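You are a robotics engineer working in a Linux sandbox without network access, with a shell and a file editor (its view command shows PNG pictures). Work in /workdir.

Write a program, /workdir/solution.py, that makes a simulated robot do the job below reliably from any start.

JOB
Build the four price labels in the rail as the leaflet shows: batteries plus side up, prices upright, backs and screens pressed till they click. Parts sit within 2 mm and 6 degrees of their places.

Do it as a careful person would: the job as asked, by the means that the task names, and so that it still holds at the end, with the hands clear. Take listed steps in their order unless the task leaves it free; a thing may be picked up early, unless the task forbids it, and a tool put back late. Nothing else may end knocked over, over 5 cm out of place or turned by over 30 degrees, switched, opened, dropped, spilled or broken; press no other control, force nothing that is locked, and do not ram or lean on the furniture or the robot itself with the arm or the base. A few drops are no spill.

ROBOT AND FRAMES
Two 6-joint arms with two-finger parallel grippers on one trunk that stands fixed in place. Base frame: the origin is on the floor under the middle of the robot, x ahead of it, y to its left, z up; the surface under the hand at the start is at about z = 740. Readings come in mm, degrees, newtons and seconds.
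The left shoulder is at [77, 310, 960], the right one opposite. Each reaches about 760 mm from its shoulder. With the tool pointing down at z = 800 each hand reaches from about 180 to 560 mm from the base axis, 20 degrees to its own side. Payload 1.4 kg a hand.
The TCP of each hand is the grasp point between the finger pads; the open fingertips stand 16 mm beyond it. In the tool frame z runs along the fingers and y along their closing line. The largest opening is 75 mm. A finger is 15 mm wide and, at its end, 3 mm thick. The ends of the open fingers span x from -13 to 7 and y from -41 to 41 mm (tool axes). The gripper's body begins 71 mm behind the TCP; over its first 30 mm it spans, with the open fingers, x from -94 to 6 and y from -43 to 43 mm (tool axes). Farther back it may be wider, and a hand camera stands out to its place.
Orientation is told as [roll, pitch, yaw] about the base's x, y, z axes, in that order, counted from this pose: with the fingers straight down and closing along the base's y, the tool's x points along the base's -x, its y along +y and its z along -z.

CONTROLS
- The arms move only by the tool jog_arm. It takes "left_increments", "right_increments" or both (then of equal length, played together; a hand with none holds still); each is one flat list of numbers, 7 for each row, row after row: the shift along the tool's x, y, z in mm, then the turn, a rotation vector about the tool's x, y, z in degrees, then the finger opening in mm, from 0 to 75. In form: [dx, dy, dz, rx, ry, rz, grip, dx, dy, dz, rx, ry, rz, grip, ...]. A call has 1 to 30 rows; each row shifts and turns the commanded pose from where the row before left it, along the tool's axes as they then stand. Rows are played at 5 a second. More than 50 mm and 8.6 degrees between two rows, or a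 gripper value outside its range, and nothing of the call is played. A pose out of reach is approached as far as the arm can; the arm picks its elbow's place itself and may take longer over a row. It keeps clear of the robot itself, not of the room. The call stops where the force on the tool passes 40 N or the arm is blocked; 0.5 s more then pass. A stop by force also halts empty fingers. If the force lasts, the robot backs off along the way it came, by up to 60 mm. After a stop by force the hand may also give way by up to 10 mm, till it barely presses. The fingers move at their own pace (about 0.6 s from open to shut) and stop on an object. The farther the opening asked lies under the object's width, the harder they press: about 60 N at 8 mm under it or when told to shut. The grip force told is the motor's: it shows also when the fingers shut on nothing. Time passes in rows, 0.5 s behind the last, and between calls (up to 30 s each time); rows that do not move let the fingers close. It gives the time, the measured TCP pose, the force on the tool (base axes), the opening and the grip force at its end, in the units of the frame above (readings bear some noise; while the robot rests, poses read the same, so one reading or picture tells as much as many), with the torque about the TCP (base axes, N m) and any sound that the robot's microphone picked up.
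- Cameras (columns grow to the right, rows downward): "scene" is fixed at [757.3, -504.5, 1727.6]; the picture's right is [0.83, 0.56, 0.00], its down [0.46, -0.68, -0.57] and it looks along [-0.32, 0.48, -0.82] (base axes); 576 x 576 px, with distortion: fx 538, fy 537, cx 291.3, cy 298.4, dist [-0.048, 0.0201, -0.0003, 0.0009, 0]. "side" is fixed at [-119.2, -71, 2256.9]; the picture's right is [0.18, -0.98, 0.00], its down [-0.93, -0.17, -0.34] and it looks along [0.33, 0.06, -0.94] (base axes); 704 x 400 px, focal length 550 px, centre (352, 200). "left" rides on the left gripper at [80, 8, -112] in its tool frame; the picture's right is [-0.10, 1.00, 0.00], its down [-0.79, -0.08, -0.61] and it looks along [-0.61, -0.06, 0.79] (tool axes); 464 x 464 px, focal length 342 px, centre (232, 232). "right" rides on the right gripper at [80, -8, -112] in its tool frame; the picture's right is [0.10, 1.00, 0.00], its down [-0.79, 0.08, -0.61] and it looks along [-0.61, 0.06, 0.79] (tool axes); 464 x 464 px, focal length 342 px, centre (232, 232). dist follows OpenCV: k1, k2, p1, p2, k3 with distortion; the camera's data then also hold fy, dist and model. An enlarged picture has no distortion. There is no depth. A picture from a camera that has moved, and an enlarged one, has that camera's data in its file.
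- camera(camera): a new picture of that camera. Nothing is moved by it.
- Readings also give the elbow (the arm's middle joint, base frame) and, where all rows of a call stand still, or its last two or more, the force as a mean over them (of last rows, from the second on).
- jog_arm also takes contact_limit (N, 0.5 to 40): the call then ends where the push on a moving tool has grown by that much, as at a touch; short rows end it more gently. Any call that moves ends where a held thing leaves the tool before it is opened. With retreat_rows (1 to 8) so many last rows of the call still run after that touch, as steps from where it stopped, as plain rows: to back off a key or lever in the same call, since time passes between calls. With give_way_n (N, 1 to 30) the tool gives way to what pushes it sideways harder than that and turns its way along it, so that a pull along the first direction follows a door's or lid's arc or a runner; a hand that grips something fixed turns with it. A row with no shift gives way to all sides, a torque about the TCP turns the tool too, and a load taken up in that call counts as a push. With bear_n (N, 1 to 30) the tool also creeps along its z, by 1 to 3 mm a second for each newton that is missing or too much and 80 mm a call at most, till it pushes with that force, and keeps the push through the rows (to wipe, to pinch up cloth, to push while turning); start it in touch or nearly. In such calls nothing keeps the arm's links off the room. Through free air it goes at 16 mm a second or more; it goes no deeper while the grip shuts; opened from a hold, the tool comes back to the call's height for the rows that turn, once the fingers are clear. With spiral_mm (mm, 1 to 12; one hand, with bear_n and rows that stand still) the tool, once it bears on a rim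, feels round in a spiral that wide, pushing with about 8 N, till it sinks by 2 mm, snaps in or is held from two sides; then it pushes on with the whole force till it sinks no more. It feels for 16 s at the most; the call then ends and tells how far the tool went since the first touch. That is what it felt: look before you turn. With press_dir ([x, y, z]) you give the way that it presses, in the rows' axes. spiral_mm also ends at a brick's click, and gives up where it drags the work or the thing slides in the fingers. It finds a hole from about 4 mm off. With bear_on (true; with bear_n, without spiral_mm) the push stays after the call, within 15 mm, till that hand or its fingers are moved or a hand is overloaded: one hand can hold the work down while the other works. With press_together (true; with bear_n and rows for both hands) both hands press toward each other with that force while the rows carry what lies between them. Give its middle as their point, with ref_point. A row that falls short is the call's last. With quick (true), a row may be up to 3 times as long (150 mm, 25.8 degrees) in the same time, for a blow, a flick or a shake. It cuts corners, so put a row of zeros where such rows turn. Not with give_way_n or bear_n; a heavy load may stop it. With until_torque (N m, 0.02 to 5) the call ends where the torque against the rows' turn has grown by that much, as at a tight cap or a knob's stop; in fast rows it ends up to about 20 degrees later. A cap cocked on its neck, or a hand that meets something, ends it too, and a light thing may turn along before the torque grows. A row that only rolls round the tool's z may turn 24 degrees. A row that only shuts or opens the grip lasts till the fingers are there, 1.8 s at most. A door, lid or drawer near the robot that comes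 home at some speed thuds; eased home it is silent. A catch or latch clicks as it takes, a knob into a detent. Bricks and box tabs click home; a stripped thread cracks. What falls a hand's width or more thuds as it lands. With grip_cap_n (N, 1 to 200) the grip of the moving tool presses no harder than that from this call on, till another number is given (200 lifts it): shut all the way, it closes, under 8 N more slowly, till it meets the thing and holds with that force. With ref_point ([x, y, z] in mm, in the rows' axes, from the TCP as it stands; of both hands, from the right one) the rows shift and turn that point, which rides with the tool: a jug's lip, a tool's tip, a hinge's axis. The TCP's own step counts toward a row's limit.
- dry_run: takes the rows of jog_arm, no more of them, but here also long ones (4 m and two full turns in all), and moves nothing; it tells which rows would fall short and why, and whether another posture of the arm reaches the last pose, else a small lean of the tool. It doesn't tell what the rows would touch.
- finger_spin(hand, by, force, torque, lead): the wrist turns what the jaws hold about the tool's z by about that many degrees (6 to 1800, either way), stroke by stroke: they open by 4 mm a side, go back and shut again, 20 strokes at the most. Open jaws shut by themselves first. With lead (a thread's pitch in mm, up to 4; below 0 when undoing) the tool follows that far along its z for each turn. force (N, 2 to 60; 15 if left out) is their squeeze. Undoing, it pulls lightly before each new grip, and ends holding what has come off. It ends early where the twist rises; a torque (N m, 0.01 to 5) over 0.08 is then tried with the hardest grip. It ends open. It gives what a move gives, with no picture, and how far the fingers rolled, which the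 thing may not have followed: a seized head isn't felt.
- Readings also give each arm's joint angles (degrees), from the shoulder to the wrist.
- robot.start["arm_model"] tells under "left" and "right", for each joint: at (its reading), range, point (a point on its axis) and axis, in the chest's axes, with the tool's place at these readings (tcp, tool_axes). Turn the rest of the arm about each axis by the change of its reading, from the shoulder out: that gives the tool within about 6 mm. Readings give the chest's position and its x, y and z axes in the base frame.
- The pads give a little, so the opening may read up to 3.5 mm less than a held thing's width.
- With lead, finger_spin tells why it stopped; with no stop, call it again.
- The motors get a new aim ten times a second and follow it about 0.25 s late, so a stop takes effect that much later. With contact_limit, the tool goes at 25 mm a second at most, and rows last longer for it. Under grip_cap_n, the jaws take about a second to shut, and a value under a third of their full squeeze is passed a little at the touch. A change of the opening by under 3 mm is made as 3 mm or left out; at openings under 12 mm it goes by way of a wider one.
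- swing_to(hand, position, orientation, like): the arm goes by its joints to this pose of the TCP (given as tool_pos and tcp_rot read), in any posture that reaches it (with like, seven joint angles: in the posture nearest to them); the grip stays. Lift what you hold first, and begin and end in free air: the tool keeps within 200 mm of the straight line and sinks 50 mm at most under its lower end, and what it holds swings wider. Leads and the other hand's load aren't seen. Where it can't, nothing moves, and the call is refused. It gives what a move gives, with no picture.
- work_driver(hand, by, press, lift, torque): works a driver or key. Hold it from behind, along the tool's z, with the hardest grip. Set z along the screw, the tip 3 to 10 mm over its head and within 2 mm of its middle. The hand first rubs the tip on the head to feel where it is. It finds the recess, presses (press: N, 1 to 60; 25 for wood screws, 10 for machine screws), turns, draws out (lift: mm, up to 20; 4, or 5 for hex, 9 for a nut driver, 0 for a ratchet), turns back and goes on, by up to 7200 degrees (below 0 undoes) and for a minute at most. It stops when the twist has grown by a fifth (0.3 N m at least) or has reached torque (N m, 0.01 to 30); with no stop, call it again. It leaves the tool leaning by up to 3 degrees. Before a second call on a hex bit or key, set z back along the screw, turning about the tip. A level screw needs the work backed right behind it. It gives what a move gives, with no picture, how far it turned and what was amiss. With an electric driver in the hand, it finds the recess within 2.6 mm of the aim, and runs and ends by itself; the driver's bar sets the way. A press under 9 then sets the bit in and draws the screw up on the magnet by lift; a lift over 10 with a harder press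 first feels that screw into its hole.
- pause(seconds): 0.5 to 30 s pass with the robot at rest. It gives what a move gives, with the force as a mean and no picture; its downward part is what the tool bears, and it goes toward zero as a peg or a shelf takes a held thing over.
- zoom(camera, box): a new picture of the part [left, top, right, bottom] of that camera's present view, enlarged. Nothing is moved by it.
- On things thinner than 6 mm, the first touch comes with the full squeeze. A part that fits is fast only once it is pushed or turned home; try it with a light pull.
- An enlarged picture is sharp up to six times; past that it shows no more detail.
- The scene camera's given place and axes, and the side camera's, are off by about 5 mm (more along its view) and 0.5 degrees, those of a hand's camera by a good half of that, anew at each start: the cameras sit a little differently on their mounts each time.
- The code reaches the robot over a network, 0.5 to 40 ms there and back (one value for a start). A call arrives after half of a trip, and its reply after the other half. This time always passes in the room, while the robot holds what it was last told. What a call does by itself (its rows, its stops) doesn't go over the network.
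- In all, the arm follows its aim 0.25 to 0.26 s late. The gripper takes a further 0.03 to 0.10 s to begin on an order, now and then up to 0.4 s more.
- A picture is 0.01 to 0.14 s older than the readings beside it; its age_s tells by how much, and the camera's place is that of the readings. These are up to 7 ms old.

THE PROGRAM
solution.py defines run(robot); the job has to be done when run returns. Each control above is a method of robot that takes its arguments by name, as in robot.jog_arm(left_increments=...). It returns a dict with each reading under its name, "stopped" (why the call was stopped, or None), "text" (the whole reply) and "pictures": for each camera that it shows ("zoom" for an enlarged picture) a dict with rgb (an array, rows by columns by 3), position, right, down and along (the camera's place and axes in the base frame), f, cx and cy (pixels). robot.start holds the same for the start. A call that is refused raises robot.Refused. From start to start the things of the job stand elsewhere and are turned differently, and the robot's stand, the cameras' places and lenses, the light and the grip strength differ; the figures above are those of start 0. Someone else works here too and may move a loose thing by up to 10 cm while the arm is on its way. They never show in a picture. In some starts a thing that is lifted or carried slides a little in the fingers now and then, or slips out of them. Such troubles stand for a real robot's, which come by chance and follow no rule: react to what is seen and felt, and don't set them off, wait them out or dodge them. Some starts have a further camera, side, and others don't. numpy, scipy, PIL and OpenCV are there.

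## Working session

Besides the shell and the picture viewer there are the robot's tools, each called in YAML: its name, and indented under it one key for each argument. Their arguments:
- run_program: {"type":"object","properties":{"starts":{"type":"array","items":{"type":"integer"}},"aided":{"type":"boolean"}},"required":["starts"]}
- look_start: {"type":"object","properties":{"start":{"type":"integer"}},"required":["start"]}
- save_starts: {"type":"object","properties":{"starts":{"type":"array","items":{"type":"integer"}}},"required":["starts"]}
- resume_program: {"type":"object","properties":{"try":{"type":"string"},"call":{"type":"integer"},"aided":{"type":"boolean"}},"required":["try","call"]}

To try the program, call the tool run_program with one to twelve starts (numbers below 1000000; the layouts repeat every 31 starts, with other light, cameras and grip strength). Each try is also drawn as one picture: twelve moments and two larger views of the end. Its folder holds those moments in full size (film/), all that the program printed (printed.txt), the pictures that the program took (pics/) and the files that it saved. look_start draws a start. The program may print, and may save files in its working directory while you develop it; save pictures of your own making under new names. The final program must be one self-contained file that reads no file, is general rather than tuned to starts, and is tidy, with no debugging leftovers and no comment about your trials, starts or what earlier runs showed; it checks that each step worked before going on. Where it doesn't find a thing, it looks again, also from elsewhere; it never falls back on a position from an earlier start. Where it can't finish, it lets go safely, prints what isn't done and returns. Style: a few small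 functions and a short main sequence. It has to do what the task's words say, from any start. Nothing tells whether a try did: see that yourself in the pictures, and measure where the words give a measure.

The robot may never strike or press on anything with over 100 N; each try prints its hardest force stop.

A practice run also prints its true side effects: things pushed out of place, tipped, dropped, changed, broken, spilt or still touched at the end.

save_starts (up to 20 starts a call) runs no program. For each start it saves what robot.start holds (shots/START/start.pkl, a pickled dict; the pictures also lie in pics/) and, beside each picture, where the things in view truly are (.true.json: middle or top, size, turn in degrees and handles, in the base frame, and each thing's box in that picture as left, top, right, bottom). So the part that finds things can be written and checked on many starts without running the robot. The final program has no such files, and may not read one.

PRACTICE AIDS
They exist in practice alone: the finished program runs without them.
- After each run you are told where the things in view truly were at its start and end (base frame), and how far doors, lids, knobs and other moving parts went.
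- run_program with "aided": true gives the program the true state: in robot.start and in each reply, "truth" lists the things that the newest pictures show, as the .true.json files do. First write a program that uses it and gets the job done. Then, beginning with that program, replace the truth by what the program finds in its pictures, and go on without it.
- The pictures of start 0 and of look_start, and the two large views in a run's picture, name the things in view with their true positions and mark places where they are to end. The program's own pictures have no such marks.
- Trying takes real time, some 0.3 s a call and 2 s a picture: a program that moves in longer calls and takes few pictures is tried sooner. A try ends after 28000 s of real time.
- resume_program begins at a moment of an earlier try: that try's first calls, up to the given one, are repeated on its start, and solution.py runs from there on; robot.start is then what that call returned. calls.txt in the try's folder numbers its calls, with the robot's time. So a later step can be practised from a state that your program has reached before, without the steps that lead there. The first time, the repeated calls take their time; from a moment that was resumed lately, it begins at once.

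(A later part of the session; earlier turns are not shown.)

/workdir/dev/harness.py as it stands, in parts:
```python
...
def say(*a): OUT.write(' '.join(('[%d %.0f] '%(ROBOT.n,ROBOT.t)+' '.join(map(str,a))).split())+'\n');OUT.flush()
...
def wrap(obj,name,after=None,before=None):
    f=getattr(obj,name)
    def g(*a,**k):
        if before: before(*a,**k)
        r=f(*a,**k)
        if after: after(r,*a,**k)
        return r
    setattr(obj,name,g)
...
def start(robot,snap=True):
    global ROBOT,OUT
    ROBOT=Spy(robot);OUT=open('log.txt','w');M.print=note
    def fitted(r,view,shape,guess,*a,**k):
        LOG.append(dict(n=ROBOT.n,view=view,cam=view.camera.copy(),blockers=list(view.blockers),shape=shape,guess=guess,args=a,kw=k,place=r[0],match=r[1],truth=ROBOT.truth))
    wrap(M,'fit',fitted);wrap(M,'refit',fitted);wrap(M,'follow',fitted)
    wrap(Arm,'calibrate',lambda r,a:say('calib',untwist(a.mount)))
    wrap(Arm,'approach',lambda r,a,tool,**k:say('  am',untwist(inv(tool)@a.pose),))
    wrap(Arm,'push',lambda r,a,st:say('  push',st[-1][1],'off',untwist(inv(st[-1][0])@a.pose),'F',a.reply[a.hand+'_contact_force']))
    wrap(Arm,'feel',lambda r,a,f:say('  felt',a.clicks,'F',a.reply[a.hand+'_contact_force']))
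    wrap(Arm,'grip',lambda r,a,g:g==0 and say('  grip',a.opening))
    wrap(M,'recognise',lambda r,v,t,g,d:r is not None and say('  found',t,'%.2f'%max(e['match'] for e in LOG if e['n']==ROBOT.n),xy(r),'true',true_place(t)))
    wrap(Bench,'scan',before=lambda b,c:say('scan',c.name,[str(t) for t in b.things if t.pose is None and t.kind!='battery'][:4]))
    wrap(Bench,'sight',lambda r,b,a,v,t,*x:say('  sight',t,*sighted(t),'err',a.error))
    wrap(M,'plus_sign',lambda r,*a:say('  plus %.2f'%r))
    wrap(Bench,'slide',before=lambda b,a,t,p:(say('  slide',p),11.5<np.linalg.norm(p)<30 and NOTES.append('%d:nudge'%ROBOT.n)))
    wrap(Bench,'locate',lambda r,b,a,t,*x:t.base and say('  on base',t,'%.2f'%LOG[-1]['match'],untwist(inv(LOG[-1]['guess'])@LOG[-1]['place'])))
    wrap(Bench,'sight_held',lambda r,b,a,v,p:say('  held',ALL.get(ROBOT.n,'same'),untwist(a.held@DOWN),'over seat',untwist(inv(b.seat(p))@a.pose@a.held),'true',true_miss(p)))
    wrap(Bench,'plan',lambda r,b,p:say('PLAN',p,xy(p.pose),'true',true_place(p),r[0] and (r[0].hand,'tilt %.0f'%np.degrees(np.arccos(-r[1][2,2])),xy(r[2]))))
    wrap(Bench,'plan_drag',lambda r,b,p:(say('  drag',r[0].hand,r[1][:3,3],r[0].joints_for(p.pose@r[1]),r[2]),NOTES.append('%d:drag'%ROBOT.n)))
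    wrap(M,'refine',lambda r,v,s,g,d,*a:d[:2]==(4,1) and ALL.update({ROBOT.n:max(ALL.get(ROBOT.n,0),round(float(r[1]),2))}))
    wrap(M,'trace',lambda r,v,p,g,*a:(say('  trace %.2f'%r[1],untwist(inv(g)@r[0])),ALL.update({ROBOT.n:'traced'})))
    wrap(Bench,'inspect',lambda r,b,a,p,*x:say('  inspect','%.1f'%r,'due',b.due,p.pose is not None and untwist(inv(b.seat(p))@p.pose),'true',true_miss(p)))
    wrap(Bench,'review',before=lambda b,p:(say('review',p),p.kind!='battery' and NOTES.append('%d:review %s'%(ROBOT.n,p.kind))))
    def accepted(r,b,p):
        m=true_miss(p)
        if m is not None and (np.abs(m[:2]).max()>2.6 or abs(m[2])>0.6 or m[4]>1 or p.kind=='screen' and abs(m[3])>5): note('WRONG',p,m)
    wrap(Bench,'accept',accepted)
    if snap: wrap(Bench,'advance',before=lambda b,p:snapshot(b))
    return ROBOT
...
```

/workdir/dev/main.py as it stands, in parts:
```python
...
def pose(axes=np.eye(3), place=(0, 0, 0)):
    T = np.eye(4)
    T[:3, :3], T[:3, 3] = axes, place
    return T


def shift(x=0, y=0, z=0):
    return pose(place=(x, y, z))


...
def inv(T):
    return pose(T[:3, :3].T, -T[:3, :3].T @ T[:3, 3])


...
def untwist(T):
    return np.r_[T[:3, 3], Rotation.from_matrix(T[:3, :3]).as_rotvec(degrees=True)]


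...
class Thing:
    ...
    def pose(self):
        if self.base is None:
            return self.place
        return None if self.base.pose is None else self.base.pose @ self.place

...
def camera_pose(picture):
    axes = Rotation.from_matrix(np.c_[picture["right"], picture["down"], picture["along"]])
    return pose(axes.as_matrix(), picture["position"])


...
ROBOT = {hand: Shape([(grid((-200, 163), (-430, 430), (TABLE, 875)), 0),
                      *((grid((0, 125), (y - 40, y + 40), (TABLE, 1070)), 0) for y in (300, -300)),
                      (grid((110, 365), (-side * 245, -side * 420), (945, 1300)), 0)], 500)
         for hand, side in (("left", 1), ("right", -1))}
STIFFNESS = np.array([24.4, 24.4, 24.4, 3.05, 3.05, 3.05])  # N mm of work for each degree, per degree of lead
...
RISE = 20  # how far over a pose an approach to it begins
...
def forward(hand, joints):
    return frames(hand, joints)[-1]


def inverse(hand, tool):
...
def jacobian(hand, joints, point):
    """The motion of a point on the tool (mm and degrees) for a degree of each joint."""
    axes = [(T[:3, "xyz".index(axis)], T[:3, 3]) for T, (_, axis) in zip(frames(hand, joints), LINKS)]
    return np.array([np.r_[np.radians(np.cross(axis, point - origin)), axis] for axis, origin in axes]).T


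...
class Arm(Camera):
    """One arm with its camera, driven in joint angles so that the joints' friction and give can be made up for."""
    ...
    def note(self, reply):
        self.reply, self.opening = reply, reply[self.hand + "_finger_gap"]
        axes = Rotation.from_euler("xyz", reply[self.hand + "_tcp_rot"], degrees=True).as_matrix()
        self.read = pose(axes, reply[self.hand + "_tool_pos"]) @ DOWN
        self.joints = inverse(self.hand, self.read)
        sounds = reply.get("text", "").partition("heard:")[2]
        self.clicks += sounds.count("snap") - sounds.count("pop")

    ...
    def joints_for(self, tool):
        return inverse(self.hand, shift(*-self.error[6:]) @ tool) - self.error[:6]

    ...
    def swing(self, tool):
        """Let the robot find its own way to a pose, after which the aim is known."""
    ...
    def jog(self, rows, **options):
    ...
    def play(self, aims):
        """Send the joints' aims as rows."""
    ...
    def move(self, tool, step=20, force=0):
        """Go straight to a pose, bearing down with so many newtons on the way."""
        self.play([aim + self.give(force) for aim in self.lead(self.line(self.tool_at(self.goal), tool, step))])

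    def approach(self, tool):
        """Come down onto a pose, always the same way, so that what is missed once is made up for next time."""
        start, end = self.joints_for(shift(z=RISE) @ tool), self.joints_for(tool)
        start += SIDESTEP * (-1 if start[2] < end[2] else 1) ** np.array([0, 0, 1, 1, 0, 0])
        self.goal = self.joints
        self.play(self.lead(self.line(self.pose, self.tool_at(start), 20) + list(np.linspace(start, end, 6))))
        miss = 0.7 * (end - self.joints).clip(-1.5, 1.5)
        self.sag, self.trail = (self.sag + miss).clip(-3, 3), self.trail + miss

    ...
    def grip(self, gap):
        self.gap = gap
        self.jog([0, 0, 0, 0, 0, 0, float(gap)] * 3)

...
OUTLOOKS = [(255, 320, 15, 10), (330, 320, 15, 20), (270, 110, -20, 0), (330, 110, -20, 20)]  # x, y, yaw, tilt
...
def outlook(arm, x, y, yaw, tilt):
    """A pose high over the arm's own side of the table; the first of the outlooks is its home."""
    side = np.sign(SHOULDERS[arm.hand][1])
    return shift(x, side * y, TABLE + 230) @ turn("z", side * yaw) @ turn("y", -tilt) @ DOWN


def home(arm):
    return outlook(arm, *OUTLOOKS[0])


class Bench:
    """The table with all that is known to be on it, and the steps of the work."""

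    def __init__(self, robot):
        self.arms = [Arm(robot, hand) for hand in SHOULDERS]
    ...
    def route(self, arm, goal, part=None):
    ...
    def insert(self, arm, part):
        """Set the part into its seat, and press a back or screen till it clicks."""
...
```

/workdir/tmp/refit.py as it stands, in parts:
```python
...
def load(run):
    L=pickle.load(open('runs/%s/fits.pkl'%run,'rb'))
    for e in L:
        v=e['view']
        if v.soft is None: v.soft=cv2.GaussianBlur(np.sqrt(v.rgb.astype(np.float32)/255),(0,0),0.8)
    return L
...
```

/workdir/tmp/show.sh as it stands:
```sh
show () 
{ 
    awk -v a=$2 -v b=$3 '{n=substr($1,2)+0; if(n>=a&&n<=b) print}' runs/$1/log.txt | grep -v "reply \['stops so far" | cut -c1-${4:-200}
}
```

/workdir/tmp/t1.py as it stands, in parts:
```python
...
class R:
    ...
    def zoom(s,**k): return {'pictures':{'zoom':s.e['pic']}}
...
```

```bash
cd /workdir && source tmp/show.sh; show 072_start221 141 156 170 | cut -c1-170; python - <<'E'
import json,glob,sys,pickle
sys.path.insert(0,'/workdir/dev')
from main import *
np.set_printoptions(precision=1,suppress=True,linewidth=200)
s=json.load(open('/workdir/runs/071_start221/pics/000_right.json'))
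R=Rotation.from_matrix(np.array([[0.10,1,0],[-0.79,0.08,-0.61],[-0.61,0.06,0.79]]).T).as_matrix()
mount=pose(R,(80,-8,-112))
for run,lo,hi in (('071',140,330),('072',160,200)):
  for f in sorted(glob.glob('/workdir/runs/%s_start221/pics/*zoom.json'%run)):
    n=int(f.split('/')[-1][:3])
    if lo<=n<=hi:
        T=camera_pose(json.load(open(f)))@inv(mount)
        print(run,n,T[:3,3],inverse('right',T))
import glob
st=pickle.load(open(glob.glob('/workdir/shots/*/start.pkl')[0],'rb'))
print([j['range'] for j in st['arm_model']['right']['joints']] if 'joints' in st['arm_model']['right'] else st['arm_model']['right'])
E
```

```text
[141 281] PLAN green label's battery [564.3 -73.5 756.8 31.1] true [([550.0, 102.0, 759.0], -88.0, 0), ([552.0, 42.0, 759.0], -88.0, 0), ([553.0, -18.0, 759.0], -88.0, 0)
[144 292] am [ 3.5 2. 5. 0.2 0.5 -0.5]
[145 295] am [ 1.3 0.3 1. -0.1 0.2 0.1]
[146 295] sight board 0.85 [3.4 0.6 2.8 1. 0.8 0.1] err [ 0.2 0.1 0.1 -0.7 1.1 -1.6 5.9 5.8 2.2]
[146 295] plus 0.73
[146 295] on base green label's battery 0.81 [ 0.1 -0. -0. 0. -0. 0. ]
[147 299] am [ 0.3 -0.2 -0.1 0.1 0.1 -0.3]
[148 299] sight board 0.83 [ 0.2 -0.2 0.4 0.3 0.2 0.2] err [ 0.1 0. 0.1 -0.3 1.2 -1.7 6.7 7.1 1.6]
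[148 299] plus 0.81
[148 299] on base green label's battery 0.80 [ 0.3 -0. -0. 0. 0. 0. ]
[149 301] grip 22.7
[150 301] held 0.81 [ 2. -0.1 13.6 -0. 20. 0. ] over seat [ 22.5 -222.1 -12.8 -0.2 -0.7 -75. ] true [ 16. -219.4 -14. 165. 0. ]
[152 308] am [-0. -1.3 -1.6 0.2 -0. -0.1]
[153 308] held same [ 2. -0.1 13.6 -0. 20. 0. ] over seat [-0.5 -1.4 21.5 -0.2 -0. 0.1] true [ -3.7 -0.1 21. -120. 1. ]
[153 308] sight rail 0.59 [ 4.5 0.2 1.3 1. -0.5 -0. ] err [ 0.2 0.2 0.1 -0.9 1.5 -1.7 4.4 5.7 3. ]
[154 313] am [ 0.6 -0.6 0. 0.2 0.1 -0.2]
[155 313] held same [ 2. -0.1 13.6 -0. 20. 0. ] over seat [-0.6 -0.7 8.7 -0.2 0.1 0.1] true [ 0.4 -0.3 8. -120. 0. ]
[155 313] sight rail 0.62 [-0.2 0.2 -0.1 -0. 0.1 0. ] err [ 0.1 0.2 0.1 -1.2 1.6 -1.8 2.7 6.3 3.2]
[156 316] push 3 off [-1.1 -0.7 -4. 0.4 -0.2 0.4] F [-1.2, -1.9, 8.8]
071 144 [567.3 -72.  816.3] [23.7 62.9 46.5 48.4 -3.2 -5.2]
071 150 [564.9 -75.  781.1] [23.1 63.3 53.9 40.3 -4.4 -5.7]
071 156 [564.4 -74.5 778.6] [23.3 63.5 54.2 39.9 -4.2 -5.5]
071 161 [566.1 -74.6 780.7] [23.2 63.4 53.9 39.9 -4.2 -5.2]
071 167 [565.8 -73.3 782.3] [23.1 63.  54.5 39.4 -4.7 -5.3]
071 173 [564.8 -74.4 781.4] [23.2 63.  54.6 39.6 -4.2 -5.6]
071 180 [564.1 -72.7 811.1] [  31.1   67.1   41.5   65.3    8.2 -103.3]
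071 185 [563.5 -71.  784.2] [  31.4   69.1   43.7   61.3    8.4 -102.8]
071 191 [565.2 -71.3 784.9] [  31.2   69.5   42.8   61.8    8.1 -103.1]
071 196 [565.4 -73.5 783.7] [  31.    69.6   42.7   62.     8.2 -103.2]
071 202 [565.6 -70.2 784. ] [  31.3   70.5   41.1   62.8    8.4 -102.7]
071 207 [565.3 -74.1 781.5] [  31.    70.1   42.3   62.2    8.2 -103.4]
071 214 [567.2 -71.2 815.9] [  31.1   69.5   35.7   69.1    8.2 -103.2]
071 221 [565.  -73.2 813.2] [  31.1   68.4   38.6   67.5    8.4 -103. ]
071 226 [566.6 -71.9 783.1] [  31.2   70.3   41.6   62.2    8.4 -102.7]
071 232 [564.4 -71.6 782.5] [  31.3   69.8   42.8   61.8    8.4 -103. ]
071 237 [564.2 -71.6 783.1] [  31.3   70.2   41.9   62.6    8.6 -102.8]
071 243 [566.  -71.9 782. ] [  31.2   70.8   40.9   62.9    8.6 -103.1]
071 248 [565.8 -71.7 784.7] [  31.2   70.4   40.9   63.1    8.2 -102.9]
071 255 [563.4 -70.6 814.7] [  34.2   65.8   46.5   60.6   18.1 -100.5]
071 260 [565.2 -70.2 781.8] [  34.1   69.    47.8   56.1   18.  -100.4]
071 265 [563.7 -71.1 783. ] [  34.1   67.6   50.4   54.4   18.2 -100.4]
071 271 [567.1 -71.7 784.5] [  33.8   68.1   49.2   54.9   18.1 -100.7]
071 276 [564.5 -69.7 783.4] [  34.2   67.9   49.8   54.6   18.3 -100.4]
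071 282 [562.8 -72.6 780.3] [  34.1   66.2   54.1   51.1   18.3 -100.4]
071 288 [563.9 -71.2 813.5] [  34.2   63.7   51.4   56.    18.5 -100.4]
071 294 [564.1 -70.4 811.9] [  33.5   69.3   39.3   66.2   15.7 -101. ]
071 300 [566.2 -70.7 781.6] [  33.6   70.9   43.2   60.    16.5 -100.9]
071 305 [564.9 -70.2 784.6] [  34.3   66.8   52.1   52.5   19.  -100.2]
071 310 [564.3 -71.3 780.1] [  34.2   67.3   52.    52.4   18.6 -100.4]
071 316 [563.2 -72.3 780.2] [  34.2   66.5   53.7   51.4   18.9 -100.5]
071 321 [562.8 -71.7 780.2] [  34.3   66.5   53.8   51.2   19.  -100.2]
072 160 [271.6 134.2 800.1] [ 64.7  60.4  54.   78.2   8.9 152. ]
072 163 [271.2 133.7 786.3] [ 64.7  61.5  54.9  76.4   9.  151.9]
072 175 [553.4 -76.1 796.9] [23.6 63.7 48.8 48.7 -3.8 -4.9]
072 177 [553.9 -80.  770.1] [23.2 63.4 56.  40.5 -4.1 -5.6]
072 179 [554.4 -80.5 768.7] [23.  63.5 56.  40.3 -4.4 -5.4]
072 183 [ 351.1 -165.2  803.4] [ 21.3  22.2 119.8  36.1 -21.4 -82.6]
072 185 [ 350.2 -161.3  790.8] [ 21.7  24.8 119.5  34.6 -21.9 -82.1]
072 193 [ 346.2 -155.4  823.2] [ 37.6  27.2 110.2  47.    7.  -66. ]
072 199 [ 335.  -160.8  819.2] [ 38.1  26.  113.2  45.9   7.1 -65.6]
{'at': [25.58, 6.8, 0.0, 87.52, 85.28, 90.51, 25.1], 'range': [[-148.0, 173.0], [-88.0, 118.0], [0.0, 0.0], [2.0, 175.0], [-88.0, 88.0], [2.0, 178.0], [-118.0, 118.0]], 'point': [[60.0, -300.0, -40.9], [78.0, -291.3, 0.0], [78.0, -291.3, 0.0], [106.2, -277.8, 262.1], [330.7, -170.4, 303.5], [366.8, -153.1, 229.8], [331.5, -170.4, 194.2]], 'axis': [[0.0, 0.0, 1.0], [-0.4319, 0.9019, 0.0], [0.0, 0.0, 0.0], [-0.4319, 0.9019, 0.0], [-0.4319, 0.9019, 0.0], [-0.9019, -0.4318, -0.007], [0.0101, -0.005, -0.9999]], 'slides': [False, False, False, False, False, False, False], 'tcp': [288.8, -171.4, 62.8], 'tool_axes': [[-0.9999, -0.0085, -0.0101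], [-0.0084, 1.0, -0.0051], [0.0101, -0.005, -0.9999]]}
```

```bash
cd /workdir && cat > solution.py <<'E'
import sys; sys.path.insert(0,'/workdir/dev')
from main import *
np.set_printoptions(precision=1,suppress=True,linewidth=200)
def run(robot):
    L,R=Arm(robot,'left'),Arm(robot,'right')
    def rep(tag):
        r=robot.pause(seconds=1);R.note(r)
        F=np.r_[r.get('right_mean force',r['right_contact_force']),np.array(r['right_wrist_torque'])*1000*np.pi/180]
        lead=-F@jacobian('right',R.joints,R.read[:3,3])/STIFFNESS
        print(tag,'tracked lead',inverse('right',R.aim)-R.joints,'by force',lead)
    L.swing(home(L));R.swing(home(R));rep('swung')
    def out():
        R.move(shift(20,10,-20)@home(R));R.move(home(R))
    out();rep('moved');robot.pause(seconds=20);rep('waited')
    L.move(shift(x=30)@home(L));rep('left jog')
    L.swing(home(L));rep('left swing')
    R.swing(home(R));out();rep('moved')
    L.jog([0,0,0,0,0,0,75],bear_n=10,spiral_mm=4);rep('left feel')
    L.swing(home(L));R.swing(home(R));out();rep('moved')
    L.grip(0);L.grip(60);robot.zoom(camera='left',box=[0,0,200,200]);rep('left grip')
E
```

```text
(no output)
```

resume_program:
  try: "071_start221"
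  call: 2

```text
start 221: the program crashed; ended at 3 s after 0 calls; force stops 0; side effects: none; picture: runs/076_start221/film.png
truly, at the start (base frame, mm): label rail middle [307.0, -14.0, 751.0], turned 107.0 degrees; coin battery middle [550.0, 102.0, 759.0], turned -88.0 degrees; coin battery middle [552.0, 42.0, 759.0], turned -88.0 degrees; coin battery middle [553.0, -18.0, 759.0], turned -88.0 degrees; coin battery middle [555.0, -78.0, 759.0], turned -88.0 degrees; green label back middle [456.0, 242.0, 751.0], turned 65.0 degrees; green label screen middle [632.0, -294.0, 746.0], turned -130.0 degrees; white label back middle [487.0, 462.0, 751.0], turned 95.0 degrees; white label screen middle [476.0, -274.0, 746.0], turned -69.0 degrees; red label back middle [433.0, 351.0, 751.0], turned -44.0 degrees; red label screen middle [473.0, -478.0, 746.0], turned -144.0 degrees; yellow label back middle [552.0, 295.0, 751.0], turned -22.0 degrees; yellow label screen middle [386.0, -333.0, 746.0], turned 95.0 degrees; battery board middle [552.0, 12.0, 748.0], turned -88.0 degrees
truly, at the end (base frame, mm): label rail middle [307.0, -14.0, 751.0], turned 107.0 degrees; coin battery middle [550.0, 102.0, 759.0], turned -88.0 degrees; coin battery middle [552.0, 42.0, 759.0], turned -88.0 degrees; coin battery middle [553.0, -18.0, 759.0], turned -88.0 degrees; coin battery middle [555.0, -78.0, 759.0], turned -88.0 degrees; green label back middle [456.0, 242.0, 751.0], turned 65.0 degrees; green label screen middle [632.0, -294.0, 746.0], turned -130.0 degrees; white label back middle [487.0, 462.0, 751.0], turned 95.0 degrees; white label screen middle [476.0, -274.0, 746.0], turned -69.0 degrees; red label back middle [433.0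, 351.0, 751.0], turned -44.0 degrees; red label screen middle [473.0, -478.0, 746.0], turned -144.0 degrees; yellow label back middle [552.0, 295.0, 751.0], turned -22.0 degrees; yellow label screen middle [386.0, -333.0, 746.0], turned 95.0 degrees; battery board middle [552.0, 12.0, 748.0], turned -88.0 degrees
Traceback (most recent call last):
  File "solution.py", line 5, in run
    L,R=Arm(robot,'left'),Arm(robot,'right')
        ~~~^^^^^^^^^^^^^^
  File "/workdir/dev/main.py", line 633, in __init__
    self.mount = inv(self.read) @ camera_pose(robot.start["pictures"][hand])
                                              ~~~~~~~~~~~~~~~~~~~~~~~^^^^^^
KeyError: 'left'
```

```bash
cd /workdir && sed -i "s/    L,R=Arm(robot,'left'),Arm(robot,'right')/    robot.start=dict(robot.start,pictures={h:robot.camera(camera=h)['pictures'][h] for h in ('left','right')})\n&/" solution.py && sed -n 4,7p solution.py
```

```text
def run(robot):
    robot.start=dict(robot.start,pictures={h:robot.camera(camera=h)['pictures'][h] for h in ('left','right')})
    L,R=Arm(robot,'left'),Arm(robot,'right')
    def rep(tag):
```

resume_program:
  try: "071_start221"
  call: 2

```text
start 221: the program ran to its end; ended at 66 s after 29 calls; force stops 0; side effects: none; picture: runs/077_start221/film.png
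truly, at the start (base frame, mm): label rail middle [307.0, -14.0, 751.0], turned 107.0 degrees; coin battery middle [550.0, 102.0, 759.0], turned -88.0 degrees; coin battery middle [552.0, 42.0, 759.0], turned -88.0 degrees; coin battery middle [553.0, -18.0, 759.0], turned -88.0 degrees; coin battery middle [555.0, -78.0, 759.0], turned -88.0 degrees; green label back middle [456.0, 242.0, 751.0], turned 65.0 degrees; green label screen middle [632.0, -294.0, 746.0], turned -130.0 degrees; white label back middle [487.0, 462.0, 751.0], turned 95.0 degrees; white label screen middle [476.0, -274.0, 746.0], turned -69.0 degrees; red label back middle [433.0, 351.0, 751.0], turned -44.0 degrees; red label screen middle [473.0, -478.0, 746.0], turned -144.0 degrees; yellow label back middle [552.0, 295.0, 751.0], turned -22.0 degrees; yellow label screen middle [386.0, -333.0, 746.0], turned 95.0 degrees; battery board middle [552.0, 12.0, 748.0], turned -88.0 degrees
truly, at the end (base frame, mm): label rail middle [307.0, -14.0, 751.0], turned 107.0 degrees; coin battery middle [550.0, 102.0, 759.0], turned -88.0 degrees; coin battery middle [552.0, 42.0, 759.0], turned -88.0 degrees; coin battery middle [553.0, -18.0, 759.0], turned -88.0 degrees; coin battery middle [555.0, -78.0, 759.0], turned -88.0 degrees; green label back middle [456.0, 242.0, 751.0], turned 65.0 degrees; green label screen middle [632.0, -294.0, 746.0], turned -130.0 degrees; white label back middle [487.0, 462.0, 751.0], turned 95.0 degrees; white label screen middle [476.0, -274.0, 746.0], turned -69.0 degrees; red label back middle [433.0, 351.0, 751.0], turned -44.0 degrees; red label screen middle [473.0, -478.0, 746.0], turned -144.0 degrees; yellow label back middle [552.0, 295.0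, 751.0], turned -22.0 degrees; yellow label screen middle [386.0, -333.0, 746.0], turned 95.0 degrees
swung tracked lead [-0.1 -0.4  0.7 -0.6  0.2 -0.4] by force [-0.1  0.3  1.1  4.5  1.1 -0.7]
moved tracked lead [-0.6 -0.7 -0.9  0.4 -0.7 -0.8] by force [-0.1 -0.4 -0.7 -0.   1.  -0.9]
waited tracked lead [-0.4 -0.5 -0.6  0.4 -0.7 -0.6] by force [-0.1 -0.2 -0.3  0.9  0.7 -0.8]
left jog tracked lead [-0.4 -0.6 -0.5  0.3 -0.7 -0.6] by force [-0.1 -0.2 -0.3  1.1  0.7 -0.6]
left swing tracked lead [-0.4 -0.5 -0.5  0.4 -0.7 -0.7] by force [-0.1 -0.3 -0.3  0.6  1.1 -0.7]
moved tracked lead [-0.2 -0.5 -1.   0.4 -0.6 -0.4] by force [-0.1 -0.4 -0.7  0.   1.  -0.8]
left feel tracked lead [-0.2 -0.4 -0.8  0.4 -0.6 -0.4] by force [-0.1 -0.3 -0.4  0.6  0.7 -0.7]
moved tracked lead [ 0.3 -1.  -1.   0.9 -0.5  0. ] by force [-0.1 -0.4 -0.6  0.4  1.  -0.8]
left grip tracked lead [ 0.3 -1.  -0.9  0.9 -0.5  0. ] by force [-0.2 -0.4 -0.6  0.1  1.1 -0.7]
```

```bash
cd /workdir && cat > solution.py <<'E'
import sys; sys.path.insert(0,'/workdir/dev')
from main import *
np.set_printoptions(precision=1,suppress=True,linewidth=200)
def run(robot):
    robot.start=dict(robot.start,pictures={h:robot.camera(camera=h)['pictures'][h] for h in ('left','right')})
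    L,R=Arm(robot,'left'),Arm(robot,'right')
    H=shift(80,0,-30)@home(R)
    def miss(): return np.r_[(R.aim-R.read)[:3,3],untwist(R.aim@inv(R.read))[3:]]
    def probe():
        m=[]
        for s in (1,-1):
            j=R.joints_for(H)
            R.play([j+s*5*np.array([1,1,-1,1,1,1])]*2+[j+s*2*np.array([1,1,-1,1,1,1]),j,j]);m.append(miss())
        R.goal=R.joints_for(H)
        return -np.mean(m,0)
    def trial(tag,before):
        before();b=miss();t=R.reply['time'];R.swing(H);a=miss();t=R.reply['time']-t
        print(tag,'%.1fs'%t,'miss before',b,'after',a,'offset',probe())
    trial('start',lambda:0)
    print('again',probe())
    trial('null',lambda:0)
    trial('null',lambda:0)
    trial('twice',lambda:R.swing(H))
    for v in ((0,0,10),(0,0,-10),(0,0,-10),(60,0,0),(-60,0,0),(0,80,0),(0,-80,0),(0,0,-60)):
        trial(str(v),lambda:R.move(shift(*v)@H))
E
```

```text
(no output)
```

resume_program:
  try: "071_start221"
  call: 2

```text
start 221: the program ran to its end; ended at 64 s after 49 calls; force stops 0; side effects: none; picture: runs/078_start221/film.png
truly, at the start (base frame, mm): label rail middle [307.0, -14.0, 751.0], turned 107.0 degrees; coin battery middle [550.0, 102.0, 759.0], turned -88.0 degrees; coin battery middle [552.0, 42.0, 759.0], turned -88.0 degrees; coin battery middle [553.0, -18.0, 759.0], turned -88.0 degrees; coin battery middle [555.0, -78.0, 759.0], turned -88.0 degrees; green label back middle [456.0, 242.0, 751.0], turned 65.0 degrees; green label screen middle [632.0, -294.0, 746.0], turned -130.0 degrees; white label back middle [487.0, 462.0, 751.0], turned 95.0 degrees; white label screen middle [476.0, -274.0, 746.0], turned -69.0 degrees; red label back middle [433.0, 351.0, 751.0], turned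 -44.0 degrees; red label screen middle [473.0, -478.0, 746.0], turned -144.0 degrees; yellow label back middle [552.0, 295.0, 751.0], turned -22.0 degrees; yellow label screen middle [386.0, -333.0, 746.0], turned 95.0 degrees; battery board middle [552.0, 12.0, 748.0], turned -88.0 degrees
truly, at the end (base frame, mm): label rail middle [307.0, -14.0, 751.0], turned 107.0 degrees; coin battery middle [550.0, 102.0, 759.0], turned -88.0 degrees; coin battery middle [552.0, 42.0, 759.0], turned -88.0 degrees; coin battery middle [553.0, -18.0, 759.0], turned -88.0 degrees; coin battery middle [555.0, -78.0, 759.0], turned -88.0 degrees; green label back middle [456.0, 242.0, 751.0], turned 65.0 degrees; green label screen middle [632.0, -294.0, 746.0], turned -130.0 degrees; white label back middle [487.0, 462.0, 751.0], turned 95.0 degrees; white label screen middle [476.0, -274.0, 746.0], turned -69.0 degrees; red label back middle [433.0, 351.0, 751.0], turned -44.0 degrees; red label screen middle [473.0, -478.0, 746.0], turned -144.0 degrees; yellow label back middle [552.0, 295.0, 751.0], turned -22.0 degrees; yellow label screen middle [386.0, -333.0, 746.0], turned 95.0 degrees; end cap middle [393.0, -707.0, 754.0], turned 0.0 degrees; battery board middle [552.0, 12.0, 748.0], turned -88.0 degrees
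start 1.1s miss before [0. 0. 0. 0. 0. 0.] after [ 5.5 -3.6  0.5 -0.7 -2.4  1.7] offset [-1.1  0.2 -0.2 -0.   0.2 -0.1]
again [-1.3  0.4 -1.3  0.   0.2  0.1]
null 0.7s miss before [ 2.1  0.3  1.2 -0.5  0.4 -0.5] after [ 3.1  0.5  0.9 -0.4  0.2 -0.3] offset [-1.3 -0.1 -1.6 -0.1  0.2  0. ]
null 0.7s miss before [ 2.4  0.2  2.  -0.3  0.6 -0.6] after [ 2.8  0.2  1.6 -0.1  0.3 -0.3] offset [-0.2 -0.7 -1.6 -0.1  0.1  0. ]
twice 0.7s miss before [ 1.3  0.7  1.6 -0.3  0.4 -0.3] after [ 1.3  0.6  1.5 -0.3  0.4 -0.3] offset [-1.   0.3 -0.8 -0.2  0.3 -0. ]
(0, 0, 10) 0.8s miss before [ 0.8 -0.1  4.1 -0.2 -0.1 -0.3] after [ 0.7  0.  -7.2 -0.1  0.3 -0.3] offset [-1.   0.5 -1.   0.   0.3 -0.2]
(0, 0, -10) 0.8s miss before [ 1.2 -0.2 -7.1 -0.2  0.6 -0.4] after [ 0.7 -0.5  3.2 -0.2  0.3 -0.4] offset [-0.8 -0.6 -0.9 -0.   0.2  0. ]
(0, 0, -10) 0.7s miss before [ 0.2  0.3 -5.8 -0.4  0.8 -0.4] after [ 0.5  0.2  4.5 -0.4  0.3 -0.4] offset [-0.7  0.3 -0.5 -0.2  0.2  0.1]
(60, 0, 0) 0.9s miss before [ 2.4  2.1  0.1 -0.2  0.7 -0.4] after [-2.2 -2.7 -1.7 -0.4 -0.7  0.4] offset [-0.2  0.6 -0.6  0.   0.2  0. ]
(-60, 0, 0) 0.9s miss before [-7.6 -1.7 -0.6  0.2  0.6  0.4] after [ 6.6  0.5  1.5 -0.4 -0.5 -0.5] offset [-0.6  0.2 -1.5  0.1  0.2 -0.1]
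(0, 80, 0) 1.0s miss before [ 1.7 -0.3  0.7 -0.6  0.2 -0.8] after [-0.6 -0.1  1.1  0.7 -0.9  2.9] offset [-0.7 -0.8 -1.2  0.   0.1  0.1]
(0, -80, 0) 0.9s miss before [ 4.7 -1.1  1.6  0.6  0.1  0.9] after [-3.2 -0.2  1.1 -0.7 -0.3 -2.8] offset [-1.   0.1 -1.1  0.   0.1  0.1]
(0, 0, -60) 0.8s miss before [-0.8  1.4 -8.3 -0.   0.   0.1] after [-9.4  1.7  6.4 -0.3  1.8 -0.4] offset [-1.   0.  -1.5  0.   0.1 -0.1]
```

```bash
cd /workdir && cat > solution.py <<'E'
import sys; sys.path.insert(0,'/workdir/dev')
from main import *
np.set_printoptions(precision=1,suppress=True,linewidth=200)
def run(robot):
    print(' | '.join(l for l in robot.start['text'].split('\n') if l and not l.startswith(('chest','left'))))
    robot.start=dict(robot.start,pictures={h:robot.camera(camera=h)['pictures'][h] for h in ('left','right')})
    R=Arm(robot,'right')
    def rep(tag):
        r=R.reply
        F=np.r_[r.get('right_mean force',r['right_contact_force']),np.array(r['right_wrist_torque'])*1000*np.pi/180]
        print(tag,'joints',R.joints,'tracked lead',inverse('right',R.aim)-R.joints,'by force',-F@jacobian('right',R.joints,R.read[:3,3])/STIFFNESS)
    rep('now');j=R.joints.copy();v=np.array([1,-1,1,-1,1,1])
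    def probe():
        for s in (1,-1):
            R.play([j+s*5*v]*2+[j+s*2*v,j,j]);rep(s)
    probe()
    R.swing(forward('right',j));rep('swung');probe()
E
```

```text
(no output)
```

resume_program:
  try: "071_start221"
  call: 118

```text
start 221: the program ran to its end; ended at 256 s after 7 calls; force stops 0; side effects: none; picture: runs/079_start221/film.png
truly, at the start (base frame, mm): label rail middle [307.0, -14.0, 751.0], turned 107.0 degrees; coin battery middle [550.0, 102.0, 759.0], turned -88.0 degrees; coin battery middle [552.0, 42.0, 759.0], turned -88.0 degrees; coin battery middle [553.0, -18.0, 759.0], turned -88.0 degrees; coin battery middle [555.0, -78.0, 759.0], turned -88.0 degrees; green label back middle [456.0, 242.0, 751.0], turned 65.0 degrees; green label screen middle [632.0, -294.0, 746.0], turned -130.0 degrees; white label back middle [487.0, 462.0, 751.0], turned 95.0 degrees; white label screen middle [476.0, -274.0, 746.0], turned -69.0 degrees; red label back middle [433.0, 351.0, 751.0], turned -44.0 degrees; red label screen middle [473.0, -478.0, 746.0], turned -144.0 degrees; yellow label back middle [552.0, 295.0, 751.0], turned -22.0 degrees; yellow label screen middle [386.0, -333.0, 746.0], turned 95.0 degrees; battery board middle [552.0, 12.0, 748.0], turned -88.0 degrees
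truly, at the end (base frame, mm): label rail middle [307.0, -14.0, 751.0], turned 107.0 degrees; coin battery middle [550.0, 102.0, 759.0], turned -88.0 degrees; coin battery middle [552.0, 42.0, 759.0], turned -88.0 degrees; coin battery middle [553.0, -18.0, 759.0], turned -88.0 degrees; coin battery middle [555.0, -78.0, 759.0], turned -88.0 degrees; green label back middle [350.0, -158.0, 767.0], turned -74.0 degrees; green label screen middle [632.0, -294.0, 746.0], turned -130.0 degrees; white label back middle [320.0, -58.0, 768.0], turned -74.0 degrees; white label screen middle [476.0, -274.0, 746.0], turned -69.0 degrees; red label back middle [293.0, 36.0, 767.0], turned -74.0 degrees; red label screen middle [473.0, -478.0, 746.0], turned -144.0 degrees; yellow label back middle [266.0, 124.0, 767.0], turned -74.0 degrees; yellow label screen middle [386.0, -333.0, 746.0], turned 95.0 degrees; battery board middle [552.0, 12.0, 748.0], turned -88.0 degrees; leaflet middle [716.0, -2.0, 873.0], turned -88.0 degrees
time: 248.7 | right_tool_pos: [566.8, -73.3, 818.4] | right_tcp_rot: [0.8, -22.2, 29.4] | right_contact_force: [0.4, -0.2, 3.2] | right_wrist_torque: [-0.11, 0.02, 0.04] | right_finger_gap: 42.7 | right_finger_force: 0.1 | right_joint angles: [23.6, 62.6, 0.0, 46.6, 48.7, 87.0, -5.3] | right_elbow: [292.9, -198.1, 1082.0] | right joints allow a turn about the tool's z of: [120.0, -110.0]
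now joints [23.6 62.7 46.5 48.8 -3.  -5.3] tracked lead [0. 0. 0. 0. 0. 0.] by force [ 0.1  1.2  0.7  0.9 -0.7  0.5]
1 joints [22.9 62.1 49.3 46.2 -3.2 -3.9] tracked lead [ 0.8  0.6 -2.9  2.6  0.2 -1.4] by force [ -0.1  -1.8  -2.7 -17.4   0.2  -0.7]
-1 joints [23.3 65.5 47.4 47.8 -4.5 -5.6] tracked lead [ 0.4 -2.9 -0.9  1.   1.5  0.3] by force [ 0.   1.2  2.4 16.9 -0.1  0.7]
swung joints [23.5 64.6 47.1 48.1 -3.7 -5.5] tracked lead [ 0.2 -2.  -0.6  0.8  0.8  0.1] by force [ 0.3 -0.4  0.7  8.5 -0.6  0.4]
1 joints [23.4 61.3 47.8 47.7 -2.2 -4.6] tracked lead [ 0.3  1.4 -1.3  1.1 -0.8 -0.7] by force [  0.2  -1.4  -2.2 -14.3  -0.8  -0.3]
-1 joints [23.6 64.1 46.4 49.3 -4.  -6.4] tracked lead [-0.  -1.5  0.1 -0.4  1.   1.1] by force [ 0.5  1.4  2.5 17.6 -1.   0.9]
```

```bash
cd /workdir && cat > solution.py <<'E'
import sys; sys.path.insert(0,'/workdir/dev')
from main import *
np.set_printoptions(precision=1,suppress=True,linewidth=200)
def run(robot):
    robot.start=dict(robot.start,pictures={h:robot.camera(camera=h)['pictures'][h] for h in ('left','right')})
    R=Arm(robot,'right')
    j=R.joints.copy();v=np.array([1,1,-1,1,1,1]);T=R.read
    def probe():
        m=[]
        for s in (1,-1,1,-1):
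            R.play([j+s*5*v]*2+[j+s*2*v,j,j]);m.append(R.joints)
        return np.mean(m,0)
    a=probe();R.swing(T);b=probe()
    print('read',j,'command',j+a-b,forward('right',j+a-b)[:3,3])
E
```

```text
(no output)
```

resume_program:
  try: "071_start221"
  call: 33

```text
start 221: the program ran to its end; ended at 70 s after 11 calls; force stops 0; side effects: none; picture: runs/080_start221/film.png
truly, at the start (base frame, mm): label rail middle [307.0, -14.0, 751.0], turned 107.0 degrees; coin battery middle [550.0, 102.0, 759.0], turned -88.0 degrees; coin battery middle [552.0, 42.0, 759.0], turned -88.0 degrees; coin battery middle [553.0, -18.0, 759.0], turned -88.0 degrees; coin battery middle [555.0, -78.0, 759.0], turned -88.0 degrees; green label back middle [456.0, 242.0, 751.0], turned 65.0 degrees; green label screen middle [632.0, -294.0, 746.0], turned -130.0 degrees; white label back middle [487.0, 462.0, 751.0], turned 95.0 degrees; white label screen middle [476.0, -274.0, 746.0], turned -69.0 degrees; red label back middle [433.0, 351.0, 751.0], turned -44.0 degrees; red label screen middle [473.0, -478.0, 746.0], turned -144.0 degrees; yellow label back middle [552.0, 295.0, 751.0], turned -22.0 degrees; yellow label screen middle [386.0, -333.0, 746.0], turned 95.0 degrees; battery board middle [552.0, 12.0, 748.0], turned -88.0 degrees
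truly, at the end (base frame, mm): label rail middle [307.0, -14.0, 751.0], turned 107.0 degrees; coin battery middle [550.0, 102.0, 759.0], turned -88.0 degrees; coin battery middle [552.0, 42.0, 759.0], turned -88.0 degrees; coin battery middle [553.0, -18.0, 759.0], turned -88.0 degrees; coin battery middle [555.0, -78.0, 759.0], turned -88.0 degrees; green label back middle [456.0, 242.0, 751.0], turned 65.0 degrees; green label screen middle [632.0, -294.0, 746.0], turned -130.0 degrees; white label back middle [487.0, 462.0, 751.0], turned 95.0 degrees; white label screen middle [476.0, -274.0, 746.0], turned -69.0 degrees; red label back middle [433.0, 351.0, 751.0], turned -44.0 degrees; red label screen middle [473.0, -478.0, 746.0], turned -144.0 degrees; yellow label back middle [552.0, 295.0, 751.0], turned -22.0 degrees; yellow label screen middle [386.0, -333.0, 746.0], turned 95.0 degrees
read [ -7.5 -16.6 120.   67.6   1.    9.4] command [ -8.2 -17.1 121.   68.3   1.5   8.2] [ 242.7 -324.4  967.9]
```

resume_program:
  try: "071_start221"
  call: 113

```text
start 221: the program ran to its end; ended at 249 s after 11 calls; force stops 0; side effects: none; picture: runs/081_start221/film.png
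truly, at the start (base frame, mm): label rail middle [307.0, -14.0, 751.0], turned 107.0 degrees; coin battery middle [550.0, 102.0, 759.0], turned -88.0 degrees; coin battery middle [552.0, 42.0, 759.0], turned -88.0 degrees; coin battery middle [553.0, -18.0, 759.0], turned -88.0 degrees; coin battery middle [555.0, -78.0, 759.0], turned -88.0 degrees; green label back middle [456.0, 242.0, 751.0], turned 65.0 degrees; green label screen middle [632.0, -294.0, 746.0], turned -130.0 degrees; white label back middle [487.0, 462.0, 751.0], turned 95.0 degrees; white label screen middle [476.0, -274.0, 746.0], turned -69.0 degrees; red label back middle [433.0, 351.0, 751.0], turned -44.0 degrees; red label screen middle [473.0, -478.0, 746.0], turned -144.0 degrees; yellow label back middle [552.0, 295.0, 751.0], turned -22.0 degrees; yellow label screen middle [386.0, -333.0, 746.0], turned 95.0 degrees; battery board middle [552.0, 12.0, 748.0], turned -88.0 degrees
truly, at the end (base frame, mm): label rail middle [307.0, -14.0, 751.0], turned 107.0 degrees; coin battery middle [550.0, 102.0, 759.0], turned -88.0 degrees; coin battery middle [552.0, 42.0, 759.0], turned -88.0 degrees; coin battery middle [553.0, -18.0, 759.0], turned -88.0 degrees; coin battery middle [555.0, -78.0, 759.0], turned -88.0 degrees; green label back middle [350.0, -158.0, 767.0], turned -74.0 degrees; green label screen middle [632.0, -294.0, 746.0], turned -130.0 degrees; white label back middle [320.0, -58.0, 768.0], turned -74.0 degrees; white label screen middle [476.0, -274.0, 746.0], turned -69.0 degrees; red label back middle [293.0, 36.0, 767.0], turned -74.0 degrees; red label screen middle [473.0, -478.0, 746.0], turned -144.0 degrees; yellow label back middle [266.0, 124.0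, 767.0], turned -74.0 degrees; yellow label screen middle [386.0, -333.0, 746.0], turned 95.0 degrees
read [ -7.6 -16.7 120.5  67.7   1.    9.3] command [ -7.4 -17.  120.8  67.5   1.    9.4] [ 247.4 -319.8  968.1]
```

```bash
cd /workdir && python - <<'E'
import glob,sys,pickle
sys.path.insert(0,'/workdir/dev')
from main import *
np.set_printoptions(precision=1,suppress=True,linewidth=200)
for d in sorted(glob.glob('runs/0[67]*_start*')):
    fs=sorted(glob.glob(d+'/state_*.pkl'),key=lambda f:int(f.split('_')[-1][:-4]))
    if len(fs)<8: continue
    S=np.array([[a.sag for a in pickle.load(open(f,'rb')).arms] for f in fs])
    print(d[5:],np.abs(S[:,0]).max(0),np.abs(S[:,1]).max(0),'blocked' if 'blocked' in open(d+'/log.txt').read() else '','feel' if 'felt' in open(d+'/log.txt').read() else '')
E
grep -n "def travel" -B2 -A14 src/f_job.py; grep -n "def settle" -A9 src/f_job.py
```

```text
070_start210 [0.1 1.3 0.7 0.5 0.3 0.4] [0.3 0.3 0.4 0.4 0.4 0.4]  
070_start211 [0.2 0.7 0.5 0.6 0.3 0.2] [0.2 0.6 0.3 0.5 0.3 0.2]  feel
070_start212 [0.2 0.4 0.5 0.4 0.4 0.2] [0.2 0.9 1.1 1.2 0.5 0.5]  feel
070_start213 [0.2 0.3 0.5 0.5 0.3 0.3] [0.6 0.4 0.7 0.7 0.7 0.4]  feel
070_start214 [0.2 0.6 0.6 0.6 0.4 0.2] [0.6 1.  1.7 0.7 1.2 1. ]  feel
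070_start215 [0.2 0.8 1.4 0.9 0.4 0.4] [0.3 0.7 0.9 0.7 0.5 0.5]  feel
072_start221 [0.2 0.4 0.2 0.5 0.2 0.3] [0.6 0.5 1.2 1.  0.6 0.4]  feel
90-    # ---- moving about
91-
92:    def travel(self, arm, goal, part=None):
93-        """Take the hand to a pose over the top of things, with the other arm out of its way."""
94-        for other in self.arms:
95-            if other is not arm:
96-                self.park(other)
97-        self.route(arm, goal, part)
98-
99-    def park(self, arm):
100-        if np.linalg.norm((arm.pose - home(arm))[:3, 3]) > 30:
101-            self.route(arm, home(arm))
102-
103-    def route(self, arm, goal, part=None):
104-        def swept(tool):
105-            load = apply(tool @ arm.held, part.shape.corners) if part else np.empty((0, 3))
106-            return np.r_[hull(arm.hand, tool, arm.opening), load]
125:    def settle(self, arm, tool, within):
126-        if arm.leeway(tool) < -8:
127-            raise Mishap(f"the {arm.hand} arm can't reach so far")
128-        for _ in range(4):
129-            arm.approach(tool)
130-            if np.linalg.norm((arm.pose - tool)[:3, 3]) < within:
131-                return
132-
133-    # ---- finding things
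134-
```

```bash
cd /workdir && python - <<'E'
import re
def sub(path,old,new):
    s=open(path).read();assert s.count(old)==1,(path,old,s.count(old));open(path,'w').write(s.replace(old,new))
sub('src/f_job.py','''                self.park(other)
        self.route(arm, goal, part)

    def park(self, arm):
        if np.linalg.norm((arm.pose - home(arm))[:3, 3]) > 30:
            self.route(arm, home(arm))
''','''                self.park(other)
        if at_home(arm):  # the robot resets a waiting arm's aim when the other one feels its way
            arm.swing(home(arm))
        self.route(arm, goal, part)

    def park(self, arm):
        if not at_home(arm):
            self.route(arm, home(arm))
''')
sub('src/f_job.py','''    return outlook(arm, *OUTLOOKS[0])

''','''    return outlook(arm, *OUTLOOKS[0])


def at_home(arm):
    return np.linalg.norm((arm.pose - home(arm))[:3, 3]) < 30

''')
sub('src/d_arm.py','''        start, end = self.joints_for(shift(z=RISE) @ tool), self.joints_for(tool)
''','''        if np.abs(self.sag).max() > 3:  # joints don't sag so much, so the aim is not where it is thought to be
            self.sag = np.zeros(6)
            self.swing(shift(z=RISE) @ tool)
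        start, end = self.joints_for(shift(z=RISE) @ tool), self.joints_for(tool)
''')
sub('src/d_arm.py','(self.sag + miss).clip(-3, 3), self.trail + miss','self.sag + miss, self.trail + miss')
sub('dev/harness.py',"""    wrap(Arm,'approach',lambda r,a,tool,**k:say('  am',untwist(inv(tool)@a.pose),))""",
"""    wrap(Arm,'approach',lambda r,a,tool,**k:(say('  am',untwist(inv(tool)@a.pose),'sag %.1f'%np.abs(a.sag).max()),np.abs(a.sag).max()>3 and NOTES.append('%d:SAG'%ROBOT.n)))""")
E
./build.sh && awk 'length>120' dev/main.py | wc -l && cp dev/solution_dev.py solution.py
```

```text
0
```

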